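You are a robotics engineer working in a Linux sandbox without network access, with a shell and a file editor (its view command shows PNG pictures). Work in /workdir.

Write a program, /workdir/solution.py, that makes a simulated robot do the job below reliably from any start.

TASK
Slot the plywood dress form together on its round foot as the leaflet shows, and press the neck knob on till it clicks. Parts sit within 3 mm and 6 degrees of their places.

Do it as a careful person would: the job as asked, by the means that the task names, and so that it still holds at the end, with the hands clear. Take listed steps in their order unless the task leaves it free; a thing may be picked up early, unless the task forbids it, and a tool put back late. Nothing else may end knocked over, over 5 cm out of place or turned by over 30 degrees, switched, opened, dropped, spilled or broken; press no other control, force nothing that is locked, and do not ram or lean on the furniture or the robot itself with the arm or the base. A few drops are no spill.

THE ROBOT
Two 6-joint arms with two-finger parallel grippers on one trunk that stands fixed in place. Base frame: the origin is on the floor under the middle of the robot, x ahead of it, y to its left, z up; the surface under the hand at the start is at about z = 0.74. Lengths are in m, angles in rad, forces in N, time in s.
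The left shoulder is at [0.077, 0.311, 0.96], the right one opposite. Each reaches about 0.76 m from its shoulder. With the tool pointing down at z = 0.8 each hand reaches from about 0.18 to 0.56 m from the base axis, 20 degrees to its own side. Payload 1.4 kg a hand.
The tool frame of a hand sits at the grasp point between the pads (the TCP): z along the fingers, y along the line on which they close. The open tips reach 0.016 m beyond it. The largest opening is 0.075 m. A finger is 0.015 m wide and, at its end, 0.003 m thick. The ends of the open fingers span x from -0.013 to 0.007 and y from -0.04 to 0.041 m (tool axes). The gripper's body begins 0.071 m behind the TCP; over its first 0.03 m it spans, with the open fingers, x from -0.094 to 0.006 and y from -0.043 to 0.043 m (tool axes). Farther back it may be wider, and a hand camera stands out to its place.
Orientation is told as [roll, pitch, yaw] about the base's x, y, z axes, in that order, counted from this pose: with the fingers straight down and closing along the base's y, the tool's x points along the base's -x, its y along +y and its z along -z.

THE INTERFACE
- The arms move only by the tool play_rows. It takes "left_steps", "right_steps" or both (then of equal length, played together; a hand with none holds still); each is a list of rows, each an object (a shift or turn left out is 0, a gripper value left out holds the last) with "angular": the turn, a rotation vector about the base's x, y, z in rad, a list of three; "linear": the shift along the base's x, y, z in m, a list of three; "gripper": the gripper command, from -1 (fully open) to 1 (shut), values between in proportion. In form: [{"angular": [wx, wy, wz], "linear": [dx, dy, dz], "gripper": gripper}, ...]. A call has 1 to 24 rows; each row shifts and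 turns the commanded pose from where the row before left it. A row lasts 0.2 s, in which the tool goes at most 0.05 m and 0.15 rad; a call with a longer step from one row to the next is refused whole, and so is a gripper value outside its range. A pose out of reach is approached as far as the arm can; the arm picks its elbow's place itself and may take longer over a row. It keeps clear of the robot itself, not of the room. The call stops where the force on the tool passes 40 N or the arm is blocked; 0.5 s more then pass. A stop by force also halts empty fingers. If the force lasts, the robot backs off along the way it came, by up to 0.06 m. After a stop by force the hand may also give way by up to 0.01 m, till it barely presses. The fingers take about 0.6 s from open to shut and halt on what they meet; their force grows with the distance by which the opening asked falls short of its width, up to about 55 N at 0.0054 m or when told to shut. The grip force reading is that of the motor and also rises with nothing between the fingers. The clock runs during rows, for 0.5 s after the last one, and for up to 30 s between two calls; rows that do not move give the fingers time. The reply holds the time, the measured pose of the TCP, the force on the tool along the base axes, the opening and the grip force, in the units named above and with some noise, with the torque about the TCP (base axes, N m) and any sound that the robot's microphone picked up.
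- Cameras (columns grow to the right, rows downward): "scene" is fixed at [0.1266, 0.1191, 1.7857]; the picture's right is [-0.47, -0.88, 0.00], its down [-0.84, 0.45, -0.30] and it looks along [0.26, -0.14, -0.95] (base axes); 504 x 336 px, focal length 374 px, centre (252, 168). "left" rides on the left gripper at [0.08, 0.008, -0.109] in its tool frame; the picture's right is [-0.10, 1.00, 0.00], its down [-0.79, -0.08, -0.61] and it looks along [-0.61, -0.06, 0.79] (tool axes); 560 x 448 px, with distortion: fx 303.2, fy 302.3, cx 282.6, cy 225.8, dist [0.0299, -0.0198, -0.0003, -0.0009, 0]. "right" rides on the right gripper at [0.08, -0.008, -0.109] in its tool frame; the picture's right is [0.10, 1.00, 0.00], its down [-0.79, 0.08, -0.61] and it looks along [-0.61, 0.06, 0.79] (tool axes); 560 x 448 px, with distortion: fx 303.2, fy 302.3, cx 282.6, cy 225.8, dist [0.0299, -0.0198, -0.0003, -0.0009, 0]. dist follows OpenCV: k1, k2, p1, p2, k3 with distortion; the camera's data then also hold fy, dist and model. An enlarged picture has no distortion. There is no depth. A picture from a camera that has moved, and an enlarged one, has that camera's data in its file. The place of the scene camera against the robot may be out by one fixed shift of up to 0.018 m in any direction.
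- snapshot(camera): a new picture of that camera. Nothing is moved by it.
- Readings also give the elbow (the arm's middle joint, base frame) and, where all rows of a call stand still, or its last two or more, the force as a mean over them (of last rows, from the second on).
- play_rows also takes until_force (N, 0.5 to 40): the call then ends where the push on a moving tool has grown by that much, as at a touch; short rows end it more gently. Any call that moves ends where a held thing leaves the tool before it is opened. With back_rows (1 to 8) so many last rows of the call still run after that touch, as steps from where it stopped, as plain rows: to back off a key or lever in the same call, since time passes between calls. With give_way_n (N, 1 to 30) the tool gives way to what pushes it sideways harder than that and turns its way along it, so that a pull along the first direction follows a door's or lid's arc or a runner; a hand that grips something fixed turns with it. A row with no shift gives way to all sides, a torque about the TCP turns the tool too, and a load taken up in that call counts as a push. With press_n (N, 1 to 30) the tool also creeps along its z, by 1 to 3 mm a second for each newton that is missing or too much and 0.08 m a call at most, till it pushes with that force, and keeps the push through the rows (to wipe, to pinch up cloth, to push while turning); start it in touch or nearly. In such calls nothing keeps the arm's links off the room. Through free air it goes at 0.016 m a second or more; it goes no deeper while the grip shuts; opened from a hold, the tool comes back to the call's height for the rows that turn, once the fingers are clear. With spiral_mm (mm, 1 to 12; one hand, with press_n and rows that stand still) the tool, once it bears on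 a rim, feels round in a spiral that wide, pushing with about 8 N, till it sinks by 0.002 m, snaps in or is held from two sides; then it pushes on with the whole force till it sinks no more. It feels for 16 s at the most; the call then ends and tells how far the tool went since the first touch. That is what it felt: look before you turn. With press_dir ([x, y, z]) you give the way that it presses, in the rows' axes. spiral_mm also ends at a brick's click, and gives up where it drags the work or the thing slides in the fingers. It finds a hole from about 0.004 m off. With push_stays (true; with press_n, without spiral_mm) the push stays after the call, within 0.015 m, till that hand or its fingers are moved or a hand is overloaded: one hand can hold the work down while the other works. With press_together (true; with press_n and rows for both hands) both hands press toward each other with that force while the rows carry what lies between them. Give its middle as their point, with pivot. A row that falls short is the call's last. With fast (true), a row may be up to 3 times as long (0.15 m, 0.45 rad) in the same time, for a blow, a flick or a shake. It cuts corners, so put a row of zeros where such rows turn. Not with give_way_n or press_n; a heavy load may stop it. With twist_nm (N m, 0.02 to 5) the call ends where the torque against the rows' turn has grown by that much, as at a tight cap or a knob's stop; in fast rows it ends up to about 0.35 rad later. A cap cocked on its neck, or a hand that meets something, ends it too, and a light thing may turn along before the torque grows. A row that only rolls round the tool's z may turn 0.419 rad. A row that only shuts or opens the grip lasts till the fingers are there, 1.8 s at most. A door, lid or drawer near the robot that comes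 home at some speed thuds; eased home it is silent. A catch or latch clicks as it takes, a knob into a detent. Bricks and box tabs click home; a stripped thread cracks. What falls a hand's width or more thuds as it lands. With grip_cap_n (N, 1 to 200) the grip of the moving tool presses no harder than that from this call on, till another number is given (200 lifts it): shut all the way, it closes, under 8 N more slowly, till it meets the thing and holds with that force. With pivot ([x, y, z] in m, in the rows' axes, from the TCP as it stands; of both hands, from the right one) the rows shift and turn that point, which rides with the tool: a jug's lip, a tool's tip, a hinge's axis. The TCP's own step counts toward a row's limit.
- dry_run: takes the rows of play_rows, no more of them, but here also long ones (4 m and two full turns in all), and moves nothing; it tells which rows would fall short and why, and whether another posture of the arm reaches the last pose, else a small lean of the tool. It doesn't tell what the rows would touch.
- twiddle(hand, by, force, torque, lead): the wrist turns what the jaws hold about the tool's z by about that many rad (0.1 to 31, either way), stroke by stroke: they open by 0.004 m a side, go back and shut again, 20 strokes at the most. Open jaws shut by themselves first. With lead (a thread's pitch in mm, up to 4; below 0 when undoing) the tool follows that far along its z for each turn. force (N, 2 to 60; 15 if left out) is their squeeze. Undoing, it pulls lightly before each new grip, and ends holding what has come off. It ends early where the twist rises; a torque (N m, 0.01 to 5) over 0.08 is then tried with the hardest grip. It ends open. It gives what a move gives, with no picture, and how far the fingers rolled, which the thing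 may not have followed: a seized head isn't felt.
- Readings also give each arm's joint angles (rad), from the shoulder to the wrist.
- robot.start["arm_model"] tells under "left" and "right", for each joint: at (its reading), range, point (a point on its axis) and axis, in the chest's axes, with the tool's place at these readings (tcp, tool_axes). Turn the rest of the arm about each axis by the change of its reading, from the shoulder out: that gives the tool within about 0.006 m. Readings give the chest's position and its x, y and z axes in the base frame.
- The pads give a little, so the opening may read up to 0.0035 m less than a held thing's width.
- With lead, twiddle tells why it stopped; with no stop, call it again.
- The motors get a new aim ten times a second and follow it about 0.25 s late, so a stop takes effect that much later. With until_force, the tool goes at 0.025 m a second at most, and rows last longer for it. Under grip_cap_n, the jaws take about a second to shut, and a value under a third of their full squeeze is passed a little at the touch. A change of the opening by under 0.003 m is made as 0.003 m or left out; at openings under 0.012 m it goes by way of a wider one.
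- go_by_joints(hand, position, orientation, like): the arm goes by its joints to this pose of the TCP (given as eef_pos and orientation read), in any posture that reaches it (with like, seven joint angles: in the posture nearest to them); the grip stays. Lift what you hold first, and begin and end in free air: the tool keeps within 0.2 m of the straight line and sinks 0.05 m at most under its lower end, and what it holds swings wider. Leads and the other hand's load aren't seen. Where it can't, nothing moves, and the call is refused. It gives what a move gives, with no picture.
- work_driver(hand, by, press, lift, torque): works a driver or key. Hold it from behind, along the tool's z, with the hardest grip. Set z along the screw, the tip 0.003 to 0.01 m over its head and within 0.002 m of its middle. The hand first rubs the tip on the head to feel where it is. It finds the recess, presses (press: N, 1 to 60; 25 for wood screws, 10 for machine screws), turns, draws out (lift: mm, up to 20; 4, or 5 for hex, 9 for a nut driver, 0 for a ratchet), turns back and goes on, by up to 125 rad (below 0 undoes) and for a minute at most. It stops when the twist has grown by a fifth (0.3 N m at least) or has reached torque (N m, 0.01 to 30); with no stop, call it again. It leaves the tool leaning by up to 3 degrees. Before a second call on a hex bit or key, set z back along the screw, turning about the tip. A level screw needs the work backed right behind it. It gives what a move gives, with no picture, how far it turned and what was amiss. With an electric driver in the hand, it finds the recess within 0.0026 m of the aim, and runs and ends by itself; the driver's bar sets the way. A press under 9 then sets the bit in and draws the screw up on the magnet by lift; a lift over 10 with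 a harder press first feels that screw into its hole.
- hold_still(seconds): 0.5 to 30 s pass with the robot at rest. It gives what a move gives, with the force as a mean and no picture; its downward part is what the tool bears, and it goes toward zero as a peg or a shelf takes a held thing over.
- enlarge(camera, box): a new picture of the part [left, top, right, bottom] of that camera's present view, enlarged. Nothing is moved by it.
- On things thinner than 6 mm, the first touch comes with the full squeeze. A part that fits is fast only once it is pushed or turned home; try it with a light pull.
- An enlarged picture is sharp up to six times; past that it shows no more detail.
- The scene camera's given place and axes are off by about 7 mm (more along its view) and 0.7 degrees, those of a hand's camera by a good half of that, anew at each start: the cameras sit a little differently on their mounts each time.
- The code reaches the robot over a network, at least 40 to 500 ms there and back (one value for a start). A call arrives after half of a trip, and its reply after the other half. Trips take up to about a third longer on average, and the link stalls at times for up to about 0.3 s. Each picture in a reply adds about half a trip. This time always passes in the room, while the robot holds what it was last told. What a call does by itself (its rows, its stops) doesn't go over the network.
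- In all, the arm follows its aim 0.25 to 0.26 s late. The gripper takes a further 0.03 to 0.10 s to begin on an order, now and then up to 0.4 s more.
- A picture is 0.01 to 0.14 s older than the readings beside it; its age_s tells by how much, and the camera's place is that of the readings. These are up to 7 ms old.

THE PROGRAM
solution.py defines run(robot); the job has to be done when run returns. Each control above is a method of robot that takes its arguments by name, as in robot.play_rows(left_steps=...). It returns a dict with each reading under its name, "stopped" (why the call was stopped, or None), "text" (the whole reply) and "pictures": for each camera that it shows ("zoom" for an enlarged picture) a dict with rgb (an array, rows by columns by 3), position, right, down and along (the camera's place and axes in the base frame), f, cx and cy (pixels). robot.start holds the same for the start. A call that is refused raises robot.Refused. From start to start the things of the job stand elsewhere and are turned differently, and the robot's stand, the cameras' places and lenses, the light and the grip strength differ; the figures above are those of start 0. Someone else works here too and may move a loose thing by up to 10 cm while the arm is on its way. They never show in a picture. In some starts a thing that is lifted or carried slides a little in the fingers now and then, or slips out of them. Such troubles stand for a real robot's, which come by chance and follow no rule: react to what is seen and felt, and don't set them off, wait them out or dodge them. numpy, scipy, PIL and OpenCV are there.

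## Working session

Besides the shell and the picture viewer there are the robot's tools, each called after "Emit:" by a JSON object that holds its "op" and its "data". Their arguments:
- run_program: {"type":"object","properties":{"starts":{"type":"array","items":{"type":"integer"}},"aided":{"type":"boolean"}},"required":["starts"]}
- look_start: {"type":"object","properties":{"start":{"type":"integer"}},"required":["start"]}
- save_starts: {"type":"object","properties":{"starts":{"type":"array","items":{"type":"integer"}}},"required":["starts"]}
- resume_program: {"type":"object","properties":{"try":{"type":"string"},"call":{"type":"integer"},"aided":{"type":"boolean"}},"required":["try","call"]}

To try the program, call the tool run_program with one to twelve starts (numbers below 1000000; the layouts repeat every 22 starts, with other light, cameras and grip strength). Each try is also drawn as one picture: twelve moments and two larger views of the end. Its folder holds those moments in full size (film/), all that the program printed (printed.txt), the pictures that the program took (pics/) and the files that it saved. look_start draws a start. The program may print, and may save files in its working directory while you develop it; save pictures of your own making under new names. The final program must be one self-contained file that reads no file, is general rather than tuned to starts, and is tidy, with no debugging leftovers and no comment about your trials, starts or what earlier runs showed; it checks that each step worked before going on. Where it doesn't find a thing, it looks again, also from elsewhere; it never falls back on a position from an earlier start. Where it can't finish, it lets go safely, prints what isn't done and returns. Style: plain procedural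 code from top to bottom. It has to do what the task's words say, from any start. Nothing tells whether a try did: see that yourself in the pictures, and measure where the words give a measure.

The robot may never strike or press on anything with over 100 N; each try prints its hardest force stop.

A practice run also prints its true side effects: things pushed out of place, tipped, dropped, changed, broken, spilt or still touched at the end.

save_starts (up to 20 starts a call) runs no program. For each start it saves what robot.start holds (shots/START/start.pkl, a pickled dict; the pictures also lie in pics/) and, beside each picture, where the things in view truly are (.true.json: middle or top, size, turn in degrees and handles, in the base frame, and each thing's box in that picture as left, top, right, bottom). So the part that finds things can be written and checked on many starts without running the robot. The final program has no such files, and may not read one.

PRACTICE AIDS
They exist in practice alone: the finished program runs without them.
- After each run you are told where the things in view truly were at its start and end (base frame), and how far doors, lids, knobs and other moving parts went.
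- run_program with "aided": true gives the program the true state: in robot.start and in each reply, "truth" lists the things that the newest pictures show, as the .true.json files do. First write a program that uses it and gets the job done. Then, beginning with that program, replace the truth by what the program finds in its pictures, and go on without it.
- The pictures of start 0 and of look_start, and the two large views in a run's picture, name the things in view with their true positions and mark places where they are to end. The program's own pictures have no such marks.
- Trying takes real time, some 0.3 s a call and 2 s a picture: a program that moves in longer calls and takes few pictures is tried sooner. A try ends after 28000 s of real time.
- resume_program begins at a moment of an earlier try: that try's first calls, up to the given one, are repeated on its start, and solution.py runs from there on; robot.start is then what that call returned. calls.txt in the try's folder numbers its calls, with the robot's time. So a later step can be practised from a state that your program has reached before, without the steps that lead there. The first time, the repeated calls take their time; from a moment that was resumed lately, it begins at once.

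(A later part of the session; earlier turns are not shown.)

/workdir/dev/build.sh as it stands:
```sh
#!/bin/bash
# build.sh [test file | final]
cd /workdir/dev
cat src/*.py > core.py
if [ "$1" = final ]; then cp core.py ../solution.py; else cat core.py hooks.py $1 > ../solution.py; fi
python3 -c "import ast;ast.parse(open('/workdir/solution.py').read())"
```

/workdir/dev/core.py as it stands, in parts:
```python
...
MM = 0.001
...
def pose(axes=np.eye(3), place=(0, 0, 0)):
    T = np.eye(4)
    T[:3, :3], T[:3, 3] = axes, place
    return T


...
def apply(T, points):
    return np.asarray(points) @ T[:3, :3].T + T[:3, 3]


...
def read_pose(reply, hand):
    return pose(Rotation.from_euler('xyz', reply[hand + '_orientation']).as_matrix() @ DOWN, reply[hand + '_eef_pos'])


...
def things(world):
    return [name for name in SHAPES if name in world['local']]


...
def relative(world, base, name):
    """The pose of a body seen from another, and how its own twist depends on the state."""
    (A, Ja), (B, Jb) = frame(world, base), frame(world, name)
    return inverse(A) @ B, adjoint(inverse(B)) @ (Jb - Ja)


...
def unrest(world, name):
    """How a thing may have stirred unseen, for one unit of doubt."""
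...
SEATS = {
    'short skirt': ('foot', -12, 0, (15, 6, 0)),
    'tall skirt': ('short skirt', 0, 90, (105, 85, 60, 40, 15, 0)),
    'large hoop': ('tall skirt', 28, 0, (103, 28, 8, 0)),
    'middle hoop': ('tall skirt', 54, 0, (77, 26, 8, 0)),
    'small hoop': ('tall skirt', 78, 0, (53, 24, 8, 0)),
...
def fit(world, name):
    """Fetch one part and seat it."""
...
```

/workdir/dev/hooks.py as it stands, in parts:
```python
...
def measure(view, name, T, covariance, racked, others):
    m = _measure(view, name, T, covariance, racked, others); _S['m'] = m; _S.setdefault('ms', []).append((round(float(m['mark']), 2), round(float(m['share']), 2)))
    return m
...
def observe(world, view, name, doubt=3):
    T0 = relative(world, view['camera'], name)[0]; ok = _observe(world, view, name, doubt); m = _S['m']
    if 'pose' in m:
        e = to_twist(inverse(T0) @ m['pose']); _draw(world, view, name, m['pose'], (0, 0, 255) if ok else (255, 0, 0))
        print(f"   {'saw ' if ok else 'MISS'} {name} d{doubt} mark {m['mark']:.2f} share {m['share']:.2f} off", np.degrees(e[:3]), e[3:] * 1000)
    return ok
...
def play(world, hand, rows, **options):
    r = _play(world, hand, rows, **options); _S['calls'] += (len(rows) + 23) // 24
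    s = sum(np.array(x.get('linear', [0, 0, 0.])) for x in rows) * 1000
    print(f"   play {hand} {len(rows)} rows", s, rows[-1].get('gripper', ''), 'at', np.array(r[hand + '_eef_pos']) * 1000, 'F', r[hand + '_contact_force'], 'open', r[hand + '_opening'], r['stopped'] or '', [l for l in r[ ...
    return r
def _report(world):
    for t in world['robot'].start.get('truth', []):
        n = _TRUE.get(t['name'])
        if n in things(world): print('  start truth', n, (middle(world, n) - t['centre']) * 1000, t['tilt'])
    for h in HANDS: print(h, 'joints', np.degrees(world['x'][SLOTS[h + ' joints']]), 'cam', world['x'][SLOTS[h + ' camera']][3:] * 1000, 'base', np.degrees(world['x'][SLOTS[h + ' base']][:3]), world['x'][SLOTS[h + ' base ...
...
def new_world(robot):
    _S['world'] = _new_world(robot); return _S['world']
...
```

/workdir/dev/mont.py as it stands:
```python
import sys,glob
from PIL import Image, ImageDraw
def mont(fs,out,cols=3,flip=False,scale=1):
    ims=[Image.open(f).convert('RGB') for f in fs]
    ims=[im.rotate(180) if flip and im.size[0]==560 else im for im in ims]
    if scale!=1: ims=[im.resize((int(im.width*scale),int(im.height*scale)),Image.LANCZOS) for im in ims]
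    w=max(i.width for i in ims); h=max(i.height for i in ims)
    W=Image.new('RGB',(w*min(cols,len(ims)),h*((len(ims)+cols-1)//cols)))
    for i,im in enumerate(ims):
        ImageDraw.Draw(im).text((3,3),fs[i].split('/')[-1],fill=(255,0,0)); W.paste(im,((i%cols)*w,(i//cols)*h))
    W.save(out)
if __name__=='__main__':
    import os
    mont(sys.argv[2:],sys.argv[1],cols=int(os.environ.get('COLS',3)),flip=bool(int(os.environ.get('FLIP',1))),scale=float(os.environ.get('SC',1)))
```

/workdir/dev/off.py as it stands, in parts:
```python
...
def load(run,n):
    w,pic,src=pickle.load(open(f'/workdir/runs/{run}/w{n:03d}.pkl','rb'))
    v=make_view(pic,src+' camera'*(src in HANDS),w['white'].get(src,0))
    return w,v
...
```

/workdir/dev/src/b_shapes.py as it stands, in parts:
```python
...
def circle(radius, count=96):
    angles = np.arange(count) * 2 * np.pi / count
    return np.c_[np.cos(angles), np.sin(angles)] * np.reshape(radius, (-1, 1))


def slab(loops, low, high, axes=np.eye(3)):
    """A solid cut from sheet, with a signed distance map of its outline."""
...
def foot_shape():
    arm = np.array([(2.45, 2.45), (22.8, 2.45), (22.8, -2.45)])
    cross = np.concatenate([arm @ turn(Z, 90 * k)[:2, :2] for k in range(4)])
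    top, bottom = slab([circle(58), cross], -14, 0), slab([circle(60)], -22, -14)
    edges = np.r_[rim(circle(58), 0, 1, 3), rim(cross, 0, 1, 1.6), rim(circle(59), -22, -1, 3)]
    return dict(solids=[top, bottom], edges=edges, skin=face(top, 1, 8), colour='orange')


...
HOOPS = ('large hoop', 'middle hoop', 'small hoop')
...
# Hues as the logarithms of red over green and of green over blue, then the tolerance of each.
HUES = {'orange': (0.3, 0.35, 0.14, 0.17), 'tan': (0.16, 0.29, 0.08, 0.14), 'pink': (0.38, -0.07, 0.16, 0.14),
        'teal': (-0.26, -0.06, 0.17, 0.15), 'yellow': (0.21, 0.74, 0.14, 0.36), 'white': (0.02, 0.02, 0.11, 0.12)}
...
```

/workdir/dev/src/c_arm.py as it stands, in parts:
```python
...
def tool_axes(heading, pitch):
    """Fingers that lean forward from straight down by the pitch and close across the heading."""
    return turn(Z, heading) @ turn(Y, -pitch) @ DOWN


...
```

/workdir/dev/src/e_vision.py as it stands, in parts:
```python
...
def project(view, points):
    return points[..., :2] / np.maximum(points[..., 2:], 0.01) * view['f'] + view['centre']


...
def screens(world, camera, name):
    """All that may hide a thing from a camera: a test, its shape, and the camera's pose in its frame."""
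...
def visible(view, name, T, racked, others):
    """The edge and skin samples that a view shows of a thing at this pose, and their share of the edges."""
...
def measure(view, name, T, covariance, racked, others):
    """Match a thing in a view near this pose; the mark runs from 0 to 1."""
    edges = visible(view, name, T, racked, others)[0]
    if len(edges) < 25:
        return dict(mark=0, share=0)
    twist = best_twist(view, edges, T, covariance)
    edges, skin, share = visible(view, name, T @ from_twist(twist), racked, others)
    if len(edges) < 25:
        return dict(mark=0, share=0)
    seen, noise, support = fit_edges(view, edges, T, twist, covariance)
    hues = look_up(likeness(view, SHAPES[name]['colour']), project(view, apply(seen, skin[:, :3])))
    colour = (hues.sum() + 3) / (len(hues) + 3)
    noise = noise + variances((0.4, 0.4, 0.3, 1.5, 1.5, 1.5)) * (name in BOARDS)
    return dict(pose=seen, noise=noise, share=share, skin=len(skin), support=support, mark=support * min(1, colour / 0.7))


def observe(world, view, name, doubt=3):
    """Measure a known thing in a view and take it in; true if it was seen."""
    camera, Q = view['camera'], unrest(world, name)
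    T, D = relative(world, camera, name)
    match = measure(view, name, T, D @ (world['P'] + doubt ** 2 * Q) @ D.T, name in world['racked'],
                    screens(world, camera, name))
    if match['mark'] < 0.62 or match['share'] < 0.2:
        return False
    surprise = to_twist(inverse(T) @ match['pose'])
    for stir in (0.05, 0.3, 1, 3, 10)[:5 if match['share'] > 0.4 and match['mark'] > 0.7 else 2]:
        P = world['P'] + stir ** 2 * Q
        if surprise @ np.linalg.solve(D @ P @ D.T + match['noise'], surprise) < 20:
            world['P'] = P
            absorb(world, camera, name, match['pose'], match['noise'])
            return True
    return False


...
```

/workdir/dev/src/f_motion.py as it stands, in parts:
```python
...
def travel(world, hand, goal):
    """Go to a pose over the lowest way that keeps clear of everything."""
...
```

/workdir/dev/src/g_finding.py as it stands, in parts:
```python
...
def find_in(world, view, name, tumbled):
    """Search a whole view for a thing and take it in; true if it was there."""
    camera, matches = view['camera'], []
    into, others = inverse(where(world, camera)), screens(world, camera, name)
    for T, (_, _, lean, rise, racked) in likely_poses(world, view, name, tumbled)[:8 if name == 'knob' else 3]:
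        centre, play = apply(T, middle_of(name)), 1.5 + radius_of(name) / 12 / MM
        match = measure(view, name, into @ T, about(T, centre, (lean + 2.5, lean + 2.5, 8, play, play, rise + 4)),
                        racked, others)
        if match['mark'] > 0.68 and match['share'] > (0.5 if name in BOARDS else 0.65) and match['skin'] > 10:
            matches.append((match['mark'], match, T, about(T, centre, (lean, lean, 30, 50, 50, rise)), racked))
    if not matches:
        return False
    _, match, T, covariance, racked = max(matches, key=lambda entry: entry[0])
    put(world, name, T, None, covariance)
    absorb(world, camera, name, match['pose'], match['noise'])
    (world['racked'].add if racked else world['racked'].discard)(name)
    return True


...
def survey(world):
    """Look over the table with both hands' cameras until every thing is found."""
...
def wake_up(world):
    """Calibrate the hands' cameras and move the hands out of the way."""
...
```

Emit:
{"op": "run_program", "data": {"starts": [0], "aided": true}}

```text
start 0: the program ran to its end; ended at 100 s after 40 calls; force stops 0; side effects: df skirt a is still touched; picture: runs/009_start0/film.png
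truly, at the start (base frame, m): weighted round foot middle [0.468, 0.033, 0.751], turned 66.0 degrees; short skirt panel middle [0.46, 0.295, 0.799], turned -95.0 degrees; tall skirt panel middle [0.615, 0.282, 0.811], turned -95.0 degrees; wide bodice panel middle [0.544, 0.338, 0.792], turned -95.0 degrees; narrow bodice panel middle [0.536, 0.237, 0.78], turned -95.0 degrees; large hoop middle [0.615, -0.211, 0.758], turned -91.0 degrees; middle hoop middle [0.474, -0.261, 0.758], turned -91.0 degrees; small hoop middle [0.505, -0.134, 0.758], turned -91.0 degrees; neck knob middle [0.547, -0.323, 0.761], turned -170.0 degrees; cardboard base middle [0.566, -0.428, 0.745], turned 91.0 degrees; dress panel board middle [0.52, 0.29, 0.75], turned -95.0 degrees; dress hoop board middle [0.545, -0.2, 0.748], turned -91.0 degrees
truly, at the end (base frame, m): weighted round foot middle [0.468, 0.033, 0.751], turned 66.0 degrees; short skirt panel middle [0.468, 0.035, 0.826], turned -116.0 degrees; tall skirt panel middle [0.615, 0.282, 0.811], turned -95.0 degrees; wide bodice panel middle [0.544, 0.338, 0.792], turned -95.0 degrees; narrow bodice panel middle [0.536, 0.237, 0.78], turned -95.0 degrees; large hoop middle [0.615, -0.211, 0.758], turned -91.0 degrees; middle hoop middle [0.474, -0.261, 0.758], turned -91.0 degrees; small hoop middle [0.505, -0.134, 0.758], turned -91.0 degrees; neck knob middle [0.547, -0.323, 0.761], turned -170.0 degrees; dress hoop board middle [0.545, -0.2, 0.748], turned -91.0 degrees; dress panel board middle [0.52, 0.29, 0.75], turned -95.0 degrees; dress form leaflet middle [0.81, 0.019, 0.873], turned -91.0 degrees; cardboard base middle [0.566, -0.428, 0.745], turned 91.0 degrees
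.37]  at [456.8 293.6 820.3] F [-1.0, 0.5, 1.5] open 0.0751  
-- view 10 left f=540 call 26 t=34
   saw  short skirt d3 mark 0.80 share 1.00 off [ 0.45 -0.01  0.18] [1.81 0.68 0.36]
   play left 1 rows [ 0.24  2.2  -0.16]  at [457.  295.8 820.5] F [-0.2, -0.5, 1.7] open 0.0751  
   play left 1 rows [0.58 0.41 0.91]  at [456.5 296.1 819.2] F [-0.8, 0.1, 0.0] open 0.0751  
   play left 1 rows [1.08 0.1  2.21]  at [456.7 296.4 820.1] F [0.5, -0.3, 0.3] open 0.0751  
   play left 1 rows [ 0.89 -0.21  1.31]  at [457.2 296.9 820.6] F [0.3, 0.8, -1.0] open 0.0751  
   play left 1 rows [ 0.39 -0.72  0.81]  at [458.3 296.9 821.3] F [0.8, -0.2, 0.1] open 0.0751  
   play left 1 rows [0. 0. 0.] 1.0 at [458.9 296.5 821.8] F [-0.4, 0.4, -0.6] open 0.0581  
   play left 7 rows [ 0.29  0.09 40.09]  at [458.5 295.7 860. ] F [2.6, 1.1, -0.6] open 0.0581  
-- view 11 left f=504 call 34 t=39
   saw  short skirt d3 mark 0.94 share 0.97 off [-1.35  1.39 -0.31] [-1.11 -0.52 -0.31]
   play left 19 rows [   9.5  -264.39   -7.64]  at [468.5  31.5 857.4] F [-1.8, 1.2, 1.1] open 0.0572  
   play left 1 rows [-0.24  0.17 -4.46]  at [470.   33.2 853.5] F [0.0, -0.3, 1.5] open 0.0572  
   play right 28 rows [  72.24  387.73 -126.72]  at [367.1 -31.4 869.7] F [2.2, 1.0, 0.1] open 0.0751  
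-- view 12 right f=553 call 39 t=46
   MISS short skirt d3 mark 0.43 share 0.69 off [ 0.41 -1.85 -2.31] [ 1.51  2.14 -1.48]
   MISS short skirt d9 mark 0.43 share 0.70 off [ 0.41 -1.86 -2.31] [ 1.48  2.15 -1.47]
   saw  foot d3 mark 0.90 share 0.93 off [ 0.13 -0.12 -0.3 ] [-0.47  0.39 -0.91]
-- view 13 left f=468 call 40 t=47
   MISS short skirt d3 mark 0.61 share 0.98 off [ 0.54 -1.64 -2.29] [ 1.53  2.19 -1.2 ]
   MISS short skirt d9 mark 0.61 share 0.98 off [ 0.53 -1.64 -2.29] [ 1.53  2.19 -1.2 ]
   saw  foot d3 mark 0.77 share 0.56 off [-0.05  0.12  0.21] [-0.58  0.29  0.26]
Traceback (most recent call last):
  File "solution.py", line 1356, in run
    try: (_test if '_test' in globals() else _run)(robot)
         ~~~~~~~~~~~~~~~~~~~~~~~~~~~~~~~~~~~~~~~~~^^^^^^^
  File "solution.py", line 1362, in _test
    for name in list(SEATS)[:2]: fit(world, name)
                                 ~~~^^^^^^^^^^^^^
  File "solution.py", line 1287, in fit
    lower(world, hand, name)
    ~~~~~^^^^^^^^^^^^^^^^^^^
  File "solution.py", line 1219, in lower
    raise Setback(f'the {name} cannot be seen over the form')
<run_path>.Setback: the short skirt cannot be seen over the form

views 13 calls 40 real 47 sim 97.5
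```

```bash
cd /workdir/runs/009_start0; head -75 printed.txt | cut -c1-900; FLIP=0 COLS=3 python3 ../../dev/mont.py /tmp/a.png v00[1789].jpg v01[0-3].jpg
```

```text
   play left 6 rows [ 29.6  -42.64   3.84]  at [291.3 422.4 992.2] F [1.8, 1.4, 1.5] open 0.0751  
   play right 6 rows [30.2  42.44 30.44]  at [ 290.4 -421.6  991.4] F [2.6, -1.5, 1.7] open 0.0751  
   play left 26 rows [ 128.5  -359.96  -34.61]  at [419.1  61.  958.7] F [-5.5, 3.7, -1.7] open 0.0751  
-- view 1 left f=495 call 5 t=4
   FOUND foot [(0.97, 1.0), (0.97, 1.0), (0.97, 1.0)] 0.2s [468.8   24.31 751.  ] 0
   no large hoop [(0.86, 0.53)] 0.1s
   FOUND small hoop [(0.75, 0.71)] 0.3s [ 498.93 -144.68  757.97] 0
   no knob [(0.38, 1.0), (0.88, 0.41), (0.65, 0.47), (0.0, 0.0), (0.0, 0.0), (0.0, 0.0), (0.56, 0.47), (0.0, 0.0)] 1.5s
   play left 13 rows [ -5.55 237.72  -2.25]  at [415.1 298.4 954.6] F [2.1, 0.4, 1.0] open 0.0751  
-- view 2 left f=485 call 7 t=8
   FOUND tall skirt [(0.76, 1.0), (0.77, 1.0), (0.77, 1.0)] 0.2s [619.16 267.04 810.93] 1
   FOUND short skirt [(0.82, 1.0), (0.88, 1.0), (0.37, 0.24)] 0.2s [464.67 287.25 798.85] 1
   FOUND wide bodice [(0.93, 1.0), (0.94, 1.0), (0.94, 1.0)] 0.2s [550.6  326.83 791.88] 1
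   FOUND narrow bodice [(0.85, 1.0), (0.84, 1.0), (0.85, 1.0)] 0.2s [536.6  225.92 779.96] 0
   no panel board [(0.26, 0.74), (0.45, 0.76), (0.41, 0.73)] 0.2s
   no knob [(0.0, 0.0), (0.37, 0.67), (0.0, 0.0), (0.0, 0.0), (0.31, 0.52), (0.0, 0.0), (0.0, 0.0), (0.86, 0.28)] 1.4s
   play right 18 rows [127.76 207.38 -34.54]  at [ 418.3 -213.9  957.3] F [0.5, 0.4, -0.8] open 0.0751  
-- view 3 right f=488 call 9 t=13
   saw  small hoop d1 mark 0.77 share 1.00 off [ 1.9  -1.55  2.16] [13.47 19.83  4.62]
   FOUND large hoop [(0.78, 1.0)] 0.1s [ 608.15 -223.03  758.03] 0
   no middle hoop [(0.63, 1.0)] 0.1s
   FOUND hoop board [(0.84, 0.73), (0.9, 0.73), (0.18, 0.76)] 0.2s [ 538.34 -209.77  743.97] 0
   FOUND knob [(0.59, 1.0), (0.63, 1.0), (0.8, 1.0), (0.46, 1.0), (0.58, 1.0), (0.45, 1.0), (0.53, 1.0), (0.8, 1.0)] 1.1s [ 540.16 -334.83  757.  ] 3
   play right 11 rows [  10.65 -172.22    0.42]  at [ 429.6 -385.   958. ] F [-0.5, -0.1, 0.6] open 0.0751  
-- view 4 right f=484 call 11 t=17
   saw  large hoop d1 mark 0.78 share 0.61 off [-0.4   0.08 -0.25] [ 3.78 -3.94 -0.45]
   saw  knob d1 mark 0.78 share 1.00 off [-1.4  -0.45  4.64] [-1.58  1.8   2.02]
   saw  hoop board d1 mark 0.89 share 0.33 off [ 0.07 -0.16  0.52] [-0.55  0.26 -0.01]
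   no middle hoop [(0.75, 0.64)] 0.1s
   play left 19 rows [-148.63 -205.81    1.29]  at [265.9  93.2 956.7] F [3.1, -2.1, 1.5] open 0.0751  
-- view 5 left f=494 call 13 t=20
   saw  foot d1 mark 0.93 share 1.00 off [-0.11  0.07  0.19] [-1.07 -0.39  1.34]
   MISS tall skirt d1 mark 0.82 share 0.07 off [-0.01  0.17  0.07] [-1.96 -0.64  0.09]
   saw  large hoop d1 mark 0.73 share 0.32 off [ 0.2  -0.62 -2.31] [0.45 0.21 0.1 ]
   saw  small hoop d1 mark 0.74 share 0.68 off [-0.17 -0.33 -0.58] [-0.12 -0.3   0.08]
   saw  narrow bodice d1 mark 0.76 share 0.57 off [ 0.14 -0.28  1.56] [-1.84 -0.16  0.1 ]
   saw  hoop board d1 mark 0.84 share 0.57 off [ 0.13 -0.34 -0.19] [ 1.84  0.64 -0.02]
   play left 18 rows [ -8.9  208.46  -1.96]  at [257.5 301.  955.2] F [1.8, -2.1, 1.6] open 0.0751  
-- view 6 left f=487 call 15 t=22
   saw  foot d1 mark 0.93 share 0.20 off [ 0.17 -0.12 -0.14] [ 1.23  0.55 -1.5 ]
   saw  short skirt d1 mark 0.80 share 1.00 off [ 0.25  0.15 -0.05] [-0.22  0.11 -0.49]
   saw  tall skirt d1 mark 0.80 share 0.51 off [ 0.15 -0.07 -0.5 ] [ 0.07 -0.58 -0.11]
   saw  wide bodice d1 mark 0.87 share 0.94 off [ 0.62  0.01 -0.46] [ 0.05  0.06 -0.19]
   saw  narrow bodice d1 mark 0.71 share 1.00 off [ 0.19 -0.1  -0.86] [ 0.1  -0.35 -0.08]
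   FOUND panel board [(0.99, 0.75), (0.99, 0.75), (0.59, 0.74)] 0.2s [521.86 282.78 743.96] 0
   play right 16 rows [-171.53  180.38   -1.23]  at [ 258.8 -203.7  956.8] F [3.7, 0.0, 1.6] open 0.0751  
-- view 7 right f=487 call 17 t=25
   saw  foot d1 mark 0.93 share 0.63 off [ 0.2  -0.11  0.41] [1.99 2.26 0.88]
   saw  large hoop d1 mark 0.72 share 1.00 off [-0.14  0.06 -0.28] [-0.3  -0.85  0.45]
   saw  small hoop d1 mark 0.67 share 1.00 off [ 0.   -0.36 -0.19] [ 0.59 -0.1  -0.22]
   saw  knob d1 mark 0.89 share 0.30 off [ 0.02  0.02 -0.14] [ 0.46  0.26 -0.01]
   saw  hoop board d1 mark 0.99 share 0.80 off [-0.19  0.15 -0.34] [-0.34 -0.33 -0.42]
   FOUND middle hoop [(0.75, 0.83)] 0.1s [ 471.88 -269.22  757.98] 0
  start truth foot [-0.57 -7.54  0.18] 0
  start truth short skirt [ 2.65 -7.65 -0.11] 0
  start truth tall skirt [ 2.09 -8.68  0.1 ] 0
  start truth wide bodice [ 3.08 -7.97 -0.07] 0
  start truth narrow bodice [ 1.24 -8.13  0.1 ] 0
  start truth large hoop [-1.65 -8.77 -0.18] 0
  start truth middle hoop [-2.12 -8.22 -0.02] 0
  start truth small hoop [-0.65 -8.73  0.03] 0
  start truth knob [-2.18 -8.76  0.05] 0
left joints [-0.29 -0.01  0.02 -0.65 -3.03  2.74] cam [-0.07  5.49  2.13] base [ 0.27 -0.71  0.09] [ 1.27 -0.48 -1.59]
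right joints [-0.23 -0.01  0.27  2.01  1.39 -0.97] cam [0.45 1.6  2.85] base [ 0.02 -0.73 -0.07] [ 7.93 -0.97 -2.55]
{'stopped': None, 'text': "time_s: 50.1\nleft_eef_pos: [0.2575, 0.301, 0.9551]\nleft_orientation: [0.07, -0.292, -0.063]\nleft_contact_force: [1.0, -1.1, 1.0]\nleft_wrist_torque: [0.0, 0.0, 0.03]\nleft_opening: 0.0751\nleft_finger_force: 0.1\nleft_joint angles: [0.054, -0.398, 0.0, 2.232, 1.014, 1.637, -0.009]\nleft_elbow: [-0.022, 0.304, 1.203]\nright_eef_pos: [0.2588, -0.2037, 0.9568]\nright_orientation: [0.047, -0.328, 0.153]\nright_contact_force: [3.7, 0.0, 1.6]\nright_wrist_torque: [-0.03, 0.03, 0.06]\nright_opening: 0.0751\nright_finger_force: 0.1\nright_joint angles: [0.433, -0.342, 0.0, 2.194, 0.962, 1.614, 0.265]\nright_elbow: [-0.0018, -0.3291, 1.209]\nright joints allow a turn about the tool's z of: [1.92, -2.618]\nchest position: [-0.0, 0.0001, 0.9601]\nchest axes: [[1.0, 0.0, 0.0], [0.0, 1.0, 0.0], [0.0, 0.0, 1.0]]", 'time_s': 50.1, 'left_eef_pos': [0.2575, 0.301, 0.9551], '
   play left 13 rows [ 27.12 127.49  34.57]  at [283.5 427.9 989.1] F [-1.6, -1.6, -2.6] open 0.0751  
   play right 22 rows [  36.03 -215.     37.98]  at [ 293.5 -419.5  993.3] F [-1.9, 2.9, -3.2] open 0.0751  
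PLAN short skirt left 0.99 pitch 39.99618321932609 headings -5.207590767152979 -24.853301266007378
   play left 1 rows [0. 0. 0.] -1.0 at [283.6 428.  989.2] F [0.5, -0.5, 0.0] open 0.0751  
   play left 14 rows [ 174.7  -132.1  -128.06]  at [458.7 296.6 862.9] F [0.1, 0.7, 1.5] open 0.0751  
-- view 8 left f=665 call 22 t=31
   saw  short skirt d3 mark 0.91 share 0.99 off [ 0.16 -0.04 -0.26] [-1.21  0.67  0.06]
   saw  tall skirt d3 mark 0.90 share 0.25 off [ 0.22  0.14 -0.76] [-0.19 -0.89 -0.44]
   saw  wide bodice d3 mark 0.93 share 0.82 off [0.08 0.29 0.08] [-0.3   0.17  0.04]
   saw  narrow bodice d3 mark 0.97 share 0.76 off [-0.06 -0.26  0.96] [ 0.04 -0.58 -0.53]
```

View /tmp/a.png

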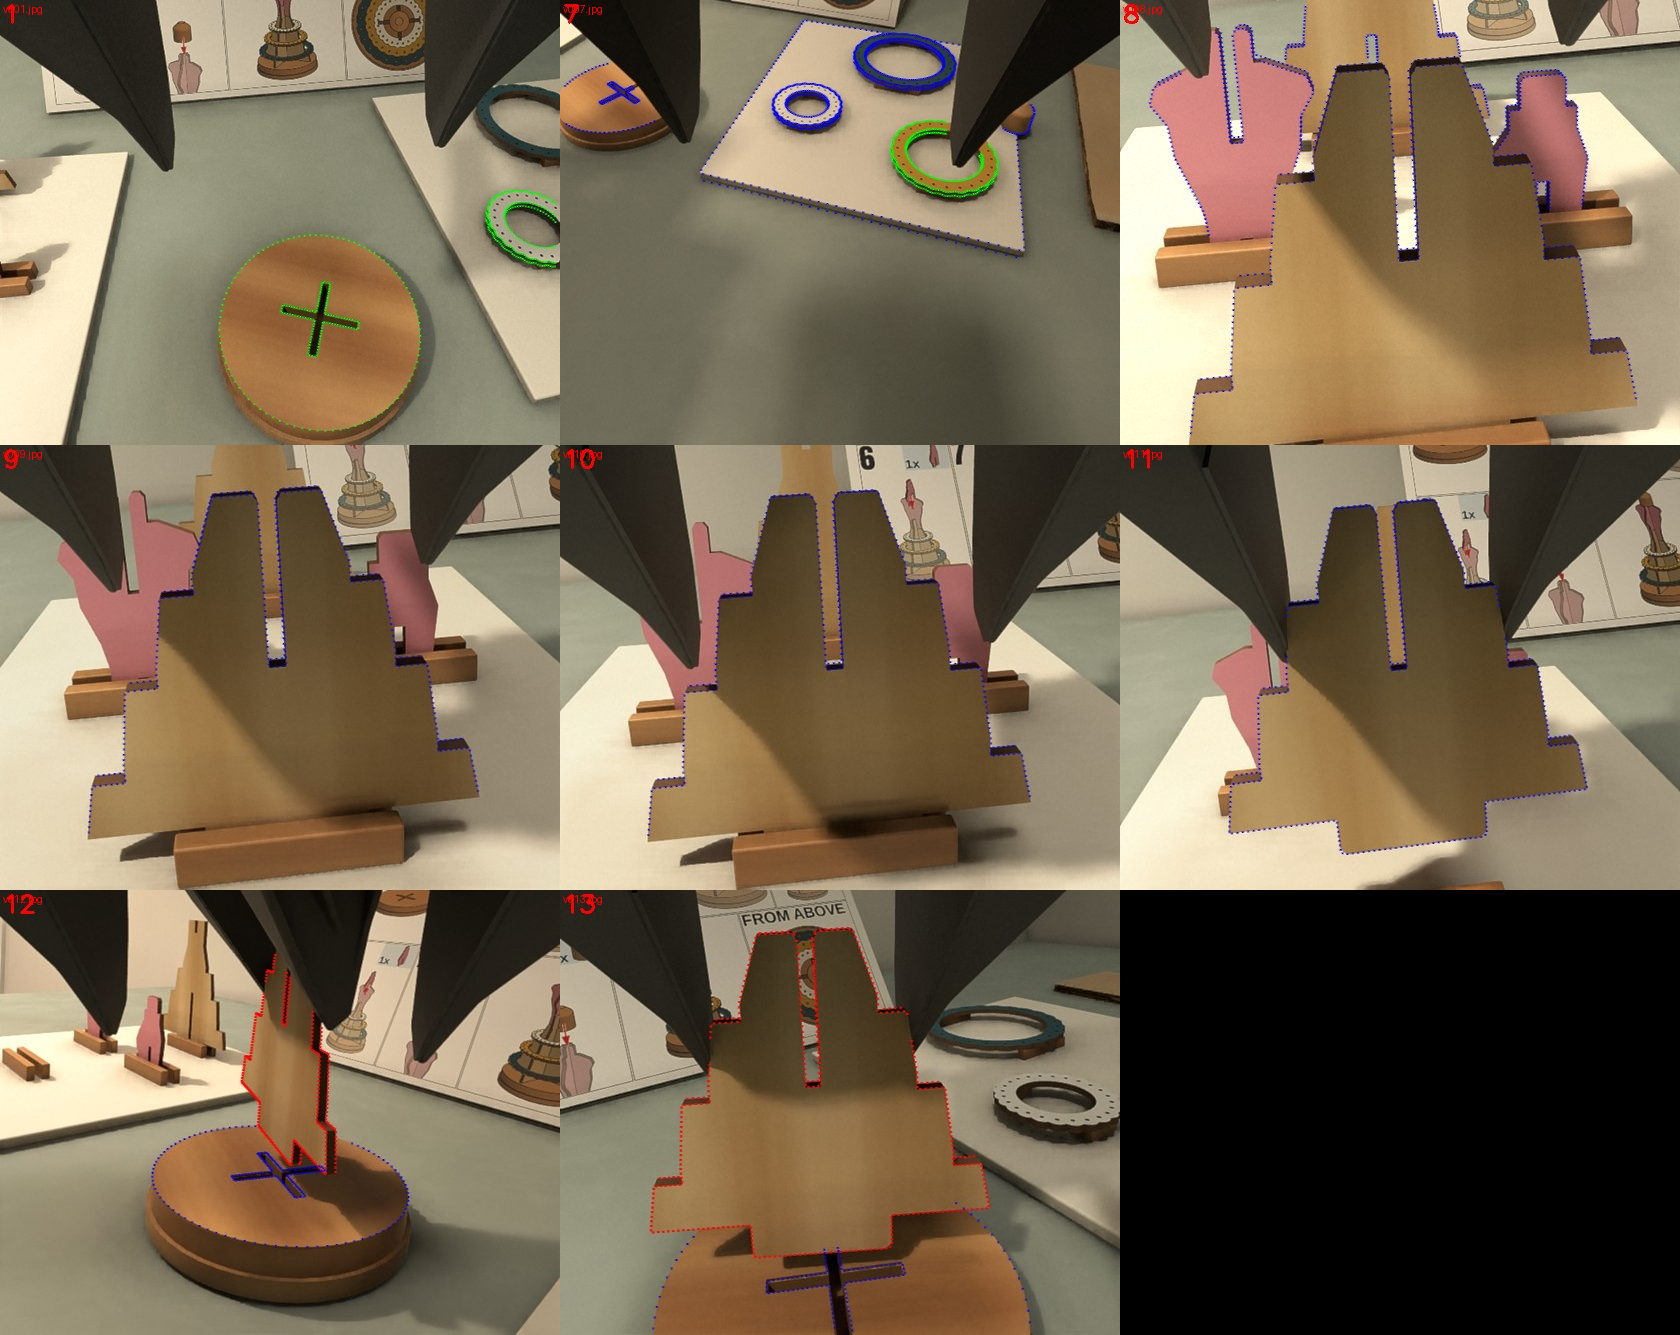

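```bash
cd /workdir; cat > /tmp/d5.py <<'E'
import sys; sys.path.insert(0,'/workdir/dev')
from off import *
run=sys.argv[1]
for n in map(int,sys.argv[2:]):
    w,v=load(run,n); print('view',n,w['white'])
    for name in things(w):
        T,D=relative(w,v['camera'],name); o=screens(w,v['camera'],name)
        m=measure(v,name,T,D@(w['P']+9*unrest(w,name))@D.T,name in w['racked'],o)
        if m['share']<0.3: continue
        sk=visible(v,name,m['pose'],name in w['racked'],o)[1]; px=project(v,apply(m['pose'],sk[:,:3])).round().astype(int)
        px=np.clip(px,0,v['size']-1); h=v['hues'][px[:,1],px[:,0]]
        if len(h): print('  ',name,round(m['support'],2),round(m['mark'],2),*np.percentile(h,[10,50,90],axis=0).T)
E
python3 /tmp/d5.py 009_start0 3 8 10 11 12 13
```

```text
view 3 {'left': array([0.01, 0.15]), 'right': array([0.04, 0.17]), 'scene': array([0.03, 0.17])}
   small hoop 0.76 0.76 [0.06 0.06 0.07] [-0.01 -0.01 -0.  ]
view 8 {'left': array([0.01, 0.15]), 'right': array([0.04, 0.17]), 'scene': array([0.03, 0.17])}
   short skirt 0.97 0.91 [0.19 0.22 0.25] [0.28 0.32 0.37]
   wide bodice 0.93 0.93 [0.44 0.45 0.47] [-0.12 -0.11 -0.1 ]
   narrow bodice 0.97 0.97 [0.46 0.47 0.5 ] [-0.12 -0.11 -0.08]
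view 10 {'left': array([0.01, 0.15]), 'right': array([0.04, 0.17]), 'scene': array([0.03, 0.17])}
   short skirt 0.97 0.8 [0.19 0.23 0.25] [0.3  0.35 0.39]
   wide bodice 0.89 0.89 [0.31 0.45 0.47] [-0.12 -0.11  0.24]
view 11 {'left': array([0.01, 0.15]), 'right': array([0.04, 0.17]), 'scene': array([0.03, 0.17])}
   short skirt 0.94 0.94 [0.17 0.2  0.23] [0.28 0.33 0.38]
   wide bodice 0.89 0.89 [0.44 0.45 0.45] [-0.12 -0.11 -0.11]
view 12 {'left': array([0.01, 0.15]), 'right': array([0.04, 0.17]), 'scene': array([0.03, 0.17])}
   foot 0.9 0.9 [0.31 0.36 0.41] [0.28 0.35 0.38]
   short skirt 0.88 0.43 [0.22 0.26 0.29] [0.27 0.32 0.37]
   tall skirt 0.89 0.62 [0.21 0.24 0.27] [0.26 0.3  0.35]
   narrow bodice 0.9 0.9 [0.44 0.47 0.49] [-0.1  -0.09 -0.08]
   panel board 0.95 0.41 [0.03 0.07 0.15] [0.06 0.16 0.21]
view 13 {'left': array([0.01, 0.15]), 'right': array([0.04, 0.17]), 'scene': array([0.03, 0.17])}
   foot 0.77 0.77 [0.33 0.39 0.42] [0.36 0.4  0.44]
   short skirt 0.89 0.61 [0.19 0.24 0.28] [0.27 0.33 0.38]
   large hoop 0.86 0.86 [-0.35 -0.27 -0.14] [-0.13 -0.09 -0.04]
   small hoop 0.85 0.85 [0.04 0.04 0.05] [-0.02 -0.01 -0.  ]
```

```bash
cd /workdir/dev; python3 - <<'E'
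p='src/b_shapes.py'; s=open(p).read()
old=s[s.index("HUES = {"):s.index("TABLE = ")]
s=s.replace(old,"""HUES = {'orange': (0.33, 0.35, 0.15, 0.17), 'tan': (0.2, 0.31, 0.12, 0.16), 'pink': (0.42, -0.08, 0.19, 0.16),
        'teal': (-0.27, -0.07, 0.19, 0.16), 'yellow': (0.23, 0.74, 0.16, 0.36), 'white': (0.03, 0.04, 0.13, 0.16)}
""").replace("slab([circle(60)], -22, -14)","slab([circle(59)], -22, -14)")
open(p,'w').write(s)
p='src/e_vision.py'; s=open(p).read()
s=s.replace("return dict(mark=0, share=0)","return dict(support=0, colour=0, share=0)")
s=s.replace("    return dict(pose=seen, noise=noise, share=share, skin=len(skin), support=support, mark=support * min(1, colour / 0.7))",
"    return dict(pose=seen, noise=noise, share=share, skin=len(skin), colour=colour, support=support / (0.87 if name in HOOPS else 1))")
s=s.replace('"""Match a thing in a view near this pose; the mark runs from 0 to 1."""','"""Match a thing in a view near this pose: how much of it shows, and how well its edges and colour are borne out."""')
s=s.replace("    if match['mark'] < 0.62 or match['share'] < 0.2:","    if match['support'] < 0.62 or match['colour'] < 0.2 or match['share'] < 0.2:")
s=s.replace("match['share'] > 0.4 and match['mark'] > 0.7 else 2","match['share'] > 0.4 and match['support'] > 0.7 else 2")
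open(p,'w').write(s)
p='src/g_finding.py'; s=open(p).read()
s=s.replace("""        if match['mark'] > 0.68 and match['share']""","""        mark = match['support'] * min(1, match['colour'] / 0.7)
        if mark > 0.7 and match['share']""").replace("matches.append((match['mark'],","matches.append((mark,")
open(p,'w').write(s)
p='hooks.py'; s=open(p).read()
s=s.replace("round(float(m['mark']), 2), round(float(m['share']), 2)","round(float(m['support']), 2), round(float(m['colour']), 2), round(float(m['share']), 2)").replace("mark {m['mark']:.2f} share","sup {m['support']:.2f} col {m['colour']:.2f} share")
s=s.replace("[l for l in r['text'].split('\\n') if 'ound' in l or 'click' in l or 'thud' in l] or ''","[l for l in r['text'].split('\\n') if not l.startswith(('left', 'right', 'chest', 'time_s'))] or '', [k for k in r if not k.startswith(('left', 'right', 'chest', 'time_s', 'stopped', 'text', 'pictures', 'truth'))] or ''")
open(p,'w').write(s)
E
sed -i "s/round(m\['mark'\],2)/round(m['colour'],2)/" /tmp/d5.py; cp /tmp/d5.py hue.py
cat > t6.py <<'E'
def _test(robot):
    world = new_world(robot); wake_up(world); survey(world); _report(world)
    for name in list(SEATS)[:7]: fit(world, name)
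E
./build.sh t6.py
```

```text
(no output)
```

Emit:
{"op": "run_program", "data": {"starts": [0], "aided": true}}

```text
start 0: the program ran to its end; ended at 87 s after 46 calls; force stops 0; side effects: df skirt a is still touched; picture: runs/010_start0/film.png
truly, at the start (base frame, m): weighted round foot middle [0.468, 0.033, 0.751], turned 66.0 degrees; short skirt panel middle [0.46, 0.295, 0.799], turned -95.0 degrees; tall skirt panel middle [0.615, 0.282, 0.811], turned -95.0 degrees; wide bodice panel middle [0.544, 0.338, 0.792], turned -95.0 degrees; narrow bodice panel middle [0.536, 0.237, 0.78], turned -95.0 degrees; large hoop middle [0.615, -0.211, 0.758], turned -91.0 degrees; middle hoop middle [0.474, -0.261, 0.758], turned -91.0 degrees; small hoop middle [0.505, -0.134, 0.758], turned -91.0 degrees; neck knob middle [0.547, -0.323, 0.761], turned -170.0 degrees; cardboard base middle [0.566, -0.428, 0.745], turned 91.0 degrees; dress panel board middle [0.52, 0.29, 0.75], turned -95.0 degrees; dress hoop board middle [0.545, -0.2, 0.748], turned -91.0 degrees
truly, at the end (base frame, m): weighted round foot middle [0.468, 0.033, 0.751], turned 66.0 degrees; short skirt panel middle [0.47, 0.033, 0.813], turned -115.0 degrees; tall skirt panel middle [0.615, 0.282, 0.811], turned -95.0 degrees; wide bodice panel middle [0.544, 0.338, 0.792], turned -95.0 degrees; narrow bodice panel middle [0.536, 0.237, 0.78], turned -95.0 degrees; large hoop middle [0.615, -0.211, 0.758], turned -91.0 degrees; middle hoop middle [0.474, -0.261, 0.758], turned -91.0 degrees; small hoop middle [0.505, -0.134, 0.758], turned -91.0 degrees; dress hoop board middle [0.545, -0.2, 0.748], turned -91.0 degrees; dress panel board middle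 [0.52, 0.29, 0.75], turned -95.0 degrees; dress form leaflet middle [0.81, 0.019, 0.873], turned -91.0 degrees; cardboard base middle [0.566, -0.428, 0.745], turned 91.0 degrees
   saw  foot d3 sup 0.91 col 0.95 share 0.35 off [ 0.01  0.02 -0.12] [ 0.13 -0.02  0.39]
LOWER short skirt 0 15 h 14.7 aside 1.31 angle 0.33
   play left 1 rows [-0.93 -0.3   0.29]  at [466.   35.2 838.7] F [-0.5, 0.2, 0.5] open 0.0591   
-- view 14 right f=627 call 39 t=42
   saw  short skirt d3 sup 0.87 col 0.84 share 0.80 off [-0.05 -0.01  0.01] [ 0.97  0.13 -0.26]
   saw  foot d3 sup 0.93 col 0.54 share 0.71 off [-0.03  0.05  0.28] [-0.48 -0.01 -0.  ]
-- view 15 left f=463 call 40 t=43
   saw  short skirt d3 sup 0.89 col 0.90 share 0.97 off [-0.12  0.05 -0.  ] [-0.1  -0.06 -0.06]
   saw  foot d3 sup 0.81 col 0.94 share 0.22 off [ 0.02 -0.   -0.12] [0.43 0.   0.27]
LOWER short skirt 0 15 h 13.5 aside 1.43 angle 0.37
   play left 1 rows [ 0.85 -0.69  1.51]  at [466.9  33.6 840.2] F [2.5, -3.1, -0.8] open 0.0591   
-- view 16 right f=623 call 42 t=44
   saw  short skirt d3 sup 0.88 col 0.82 share 0.80 off [-0.04 -0.12  0.06] [ 2.15  0.3  -0.52]
   saw  foot d3 sup 0.91 col 0.56 share 0.71 off [-0.01  0.03  0.36] [-0.58  0.08  0.11]
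-- view 17 left f=464 call 43 t=45
   saw  short skirt d3 sup 0.91 col 0.90 share 0.97 off [ 0.14  0.05 -0.08] [-0.12  0.14 -0.05]
   saw  foot d3 sup 0.86 col 0.94 share 0.35 off [-0.05  0.04 -0.16] [-0.51 -0.3   0.33]
LOWER short skirt 0 15 h 14.3 aside 1.06 angle 0.17
   play left 2 rows [-0.74 -0.66 -8.39]  at [468.1  32.3 837.3] F [0.5, -0.1, 1.2] open 0.0591   
-- view 18 right f=634 call 45 t=47
   saw  short skirt d3 sup 0.90 col 0.85 share 0.73 off [ 0.62 -0.19 -0.01] [1.67 0.6  0.41]
   saw  foot d3 sup 0.93 col 0.56 share 0.60 off [-0.04  0.04 -0.01] [-0.78  0.05 -0.02]
-- view 19 left f=462 call 46 t=48
   saw  short skirt d3 sup 0.92 col 0.89 share 0.97 off [ 0.25  0.15 -0.08] [-0.57  0.38 -0.23]
   saw  foot d3 sup 0.91 col 0.93 share 0.35 off [ 0.01  0.04 -0.11] [-0.2   0.07  0.32]
LOWER short skirt 1 6 h 12.4 aside 2.82 angle 0.18
Traceback (most recent call last):
  File "solution.py", line 1357, in run
    try: (_test if '_test' in globals() else _run)(robot)
         ~~~~~~~~~~~~~~~~~~~~~~~~~~~~~~~~~~~~~~~~~^^^^^^^
  File "solution.py", line 1362, in _test
    for name in list(SEATS)[:7]: fit(world, name)
                                 ~~~^^^^^^^^^^^^^
  File "solution.py", line 1288, in fit
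    lower(world, hand, name)
    ~~~~~^^^^^^^^^^^^^^^^^^^
  File "solution.py", line 1224, in lower
    raise Setback(f'the {name} jammed')
<run_path>.Setback: the short skirt jammed

views 19 calls 46 real 48 sim 85.4
```

```bash
cd /workdir/runs/010_start0; sed -n '/PLAN/,$p' printed.txt | head -62 | cut -c1-170
```

```text
PLAN short skirt left 0.99 pitch 39.995176662362425 headings -6.339209935113175 -26.233841328178414
   play left 1 rows [0. 0. 0.] -1.0 at [283.1 425.  990.3] F [0.9, 0.3, -0.2] open 0.0751   
   play left 14 rows [ 176.22 -128.64 -129.38]  at [458.4 296.4 862.1] F [-0.1, 0.7, 1.9] open 0.0751   
-- view 4 left f=648 call 14 t=19
   saw  short skirt d3 sup 0.98 col 0.98 share 1.00 off [ 0.14 -0.46 -0.09] [-0.36  1.29  0.3 ]
   saw  tall skirt d3 sup 0.94 col 0.99 share 0.26 off [ 0.24  0.   -0.66] [ 0.22 -1.05 -0.24]
   saw  wide bodice d3 sup 0.92 col 1.00 share 0.82 off [-0.06  0.1   0.42] [0.01 0.26 0.48]
   saw  narrow bodice d3 sup 0.95 col 1.00 share 0.75 off [ 0.09 -0.52  1.06] [ 0.12 -0.7  -0.78]
   play left 3 rows [ -1.23  -1.56 -21.72]  at [458.1 295.5 840.7] F [0.6, 0.4, 3.2] open 0.0751   
-- view 5 left f=566 call 16 t=20
   saw  short skirt d3 sup 0.99 col 0.97 share 1.00 off [ 0.22 -0.06 -0.02] [-0.08  0.18 -0.08]
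   play left 3 rows [ -0.6   -0.7  -20.08]  at [456.7 294.5 820. ] F [-0.5, 1.0, 0.3] open 0.0751   
-- view 6 left f=539 call 18 t=22
   saw  short skirt d3 sup 0.97 col 0.97 share 1.00 off [ 0.46 -0.06  0.01] [-0.08  0.24 -0.12]
   play left 1 rows [ 0.2  -0.03  0.31]  at [456.4 294.2 819.6] F [0.8, -0.1, -0.3] open 0.0751   
   play left 1 rows [1.39 0.38 1.62]  at [457.1 294.4 820.5] F [-1.5, 1.0, 0.3] open 0.0751   
   play left 1 rows [0.69 0.19 0.72]  at [457.8 293.3 821.1] F [-0.2, 0.5, 2.0] open 0.0751   
   play left 1 rows [-0.01  1.29  0.12]  at [459.7 295.1 821.7] F [0.0, 0.2, 0.8] open 0.0751   
   play left 1 rows [-1.91 -0.49 -0.49]  at [456.5 294.6 820.2] F [-0.6, -0.3, -1.5] open 0.0751   
   play left 1 rows [0. 0. 0.] 1.0 at [456.4 294.9 820.1] F [1.4, -0.6, 0.0] open 0.0591   
   play left 7 rows [ 0.33  0.26 40.12]  at [454.7 295.7 857. ] F [-0.4, 1.0, -1.6] open 0.0591   
-- view 7 left f=512 call 26 t=27
   saw  short skirt d3 sup 0.94 col 1.00 share 0.97 off [-1.65 -0.37  0.14] [ 0.29 -1.05 -0.33]
   play left 18 rows [  10.78 -263.51   -5.54]  at [467.9  30.8 856.4] F [0.4, -0.2, 0.6] open 0.0591   
   play left 1 rows [-1.68  1.46 -4.27]  at [465.5  33.3 849.6] F [2.5, -2.3, 0.7] open 0.0591   
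   play right 18 rows [ 162.06  330.71 -126.1 ]  at [462.3 -86.4 865.5] F [2.0, 1.1, -0.5] open 0.0751   
-- view 8 right f=547 call 30 t=33
   saw  short skirt d3 sup 0.86 col 0.86 share 0.83 off [ 0.24 -0.03  0.19] [-2.83  1.65  0.26]
   saw  foot d3 sup 0.94 col 0.60 share 0.89 off [0.04 0.18 0.23] [-0.49 -0.24 -0.76]
-- view 9 left f=463 call 31 t=34
   saw  short skirt d3 sup 0.90 col 0.96 share 0.97 off [ 0.07 -0.02  0.05] [0.   0.25 0.01]
   saw  foot d3 sup 0.86 col 0.96 share 0.50 off [-0.06  0.03  0.28] [1.39 0.55 0.16]
LOWER short skirt 0 15 h 23.5 aside 1.65 angle 0.21
   play left 2 rows [ 1.46  0.85 -8.6 ]  at [466.9  32.9 844.2] F [-1.4, -0.2, -0.1] open 0.0591   
-- view 10 right f=608 call 33 t=36
   saw  short skirt d3 sup 0.89 col 0.85 share 0.80 off [-0.05 -0.15 -0.23] [0.3  0.38 0.21]
   saw  foot d3 sup 0.93 col 0.58 share 0.83 off [-0.07  0.02 -0.16] [-0.17 -0.18 -0.15]
-- view 11 left f=463 call 34 t=37
   saw  short skirt d3 sup 0.90 col 0.94 share 0.97 off [0.07 0.03 0.01] [-0.03  0.06 -0.06]
   saw  foot d3 sup 0.87 col 0.95 share 0.48 off [-0.05  0.02  0.23] [0.99 0.37 0.32]
LOWER short skirt 0 15 h 19.4 aside 2.25 angle 0.45
   play left 1 rows [ 0.21  1.73 -4.34]  at [467.7  34.3 839.6] F [0.5, -0.9, 1.1] open 0.0591   
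-- view 12 right f=624 call 36 t=39
   saw  short skirt d3 sup 0.88 col 0.81 share 0.80 off [-0.13  0.03 -0.04] [ 1.31 -0.09  0.  ]
   saw  foot d3 sup 0.92 col 0.54 share 0.66 off [-0.05  0.02 -0.21] [-0.46 -0.06 -0.04]
-- view 13 left f=463 call 37 t=40
   saw  short skirt d3 sup 0.90 col 0.92 share 0.97 off [ 0.07  0.05 -0.04] [-0.11  0.06 -0.09]
   saw  foot d3 sup 0.91 col 0.95 share 0.35 off [ 0.01  0.02 -0.12] [ 0.13 -0.02  0.39]
LOWER short skirt 0 15 h 14.7 aside 1.31 angle 0.33
   play left 1 rows [-0.93 -0.3   0.29]  at [466.   35.2 838.7] F [-0.5, 0.2, 0.5] open 0.0591   
-- view 14 right f=627 call 39 t=42
   saw  short skirt d3 sup 0.87 col 0.84 share 0.80 off [-0.05 -0.01  0.01] [ 0.97  0.13 -0.26]
   saw  foot d3 sup 0.93 col 0.54 share 0.71 off [-0.03  0.05  0.28] [-0.48 -0.01 -0.  ]
-- view 15 left f=463 call 40 t=43
   saw  short skirt d3 sup 0.89 col 0.90 share 0.97 off [-0.12  0.05 -0.  ] [-0.1  -0.06 -0.06]
   saw  foot d3 sup 0.81 col 0.94 share 0.22 off [ 0.02 -0.   -0.12] [0.43 0.   0.27]
LOWER short skirt 0 15 h 13.5 aside 1.43 angle 0.37
   play left 1 rows [ 0.85 -0.69  1.51]  at [466.9  33.6 840.2] F [2.5, -3.1, -0.8] open 0.0591   
-- view 16 right f=623 call 42 t=44
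   saw  short skirt d3 sup 0.88 col 0.82 share 0.80 off [-0.04 -0.12  0.06] [ 2.15  0.3  -0.52]
   saw  foot d3 sup 0.91 col 0.56 share 0.71 off [-0.01  0.03  0.36] [-0.58  0.08  0.11]
-- view 17 left f=464 call 43 t=45
```

```bash
cd /workdir/dev; cat > t7.py <<'E'
def _test(robot):
    world = new_world(robot); wake_up(world)
    travel(world, 'left', pose(tool_axes(-25, 40), (0.42, 0.15, 0.9)))
    L = []
    def rec(tag, cmd, r):
        T = read_pose(r, 'left'); L.append((tag, cmd, T, r['left_contact_force'], r['time_s']))
    def mv(tag, d, n=1, z=0, **o):
        r = robot.play_rows(left_steps=[{'linear': (np.array(d) / n * MM).tolist()}] * n + [{}] * z, **o); rec(tag, d, r)
    for i in range(6): mv('zero', [0, 0, 0.])
    for i in range(6): rec('hold', [0, 0, 0], robot.hold_still(seconds=0.5))
    for i in range(12): mv('down', [0, 0, -1.])
    for i in range(8): mv('fwd', [0.5, 0, 0.])
    for i in range(8): mv('back', [-0.5, 0, 0.])
    for i in range(8): mv('left', [0, 0.5, 0.])
    for i in range(8): mv('right', [0, -0.5, 0.])
    for i in range(6): mv('updown', [0, 0, 5. * (-1) ** i], 5)
    for i in range(8): mv('uf', [0, 0, -1.], until_force=20)
    _pk.dump(L, open('L.pkl', 'wb'))
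E
./build.sh t7.py
```

```text
(no output)
```

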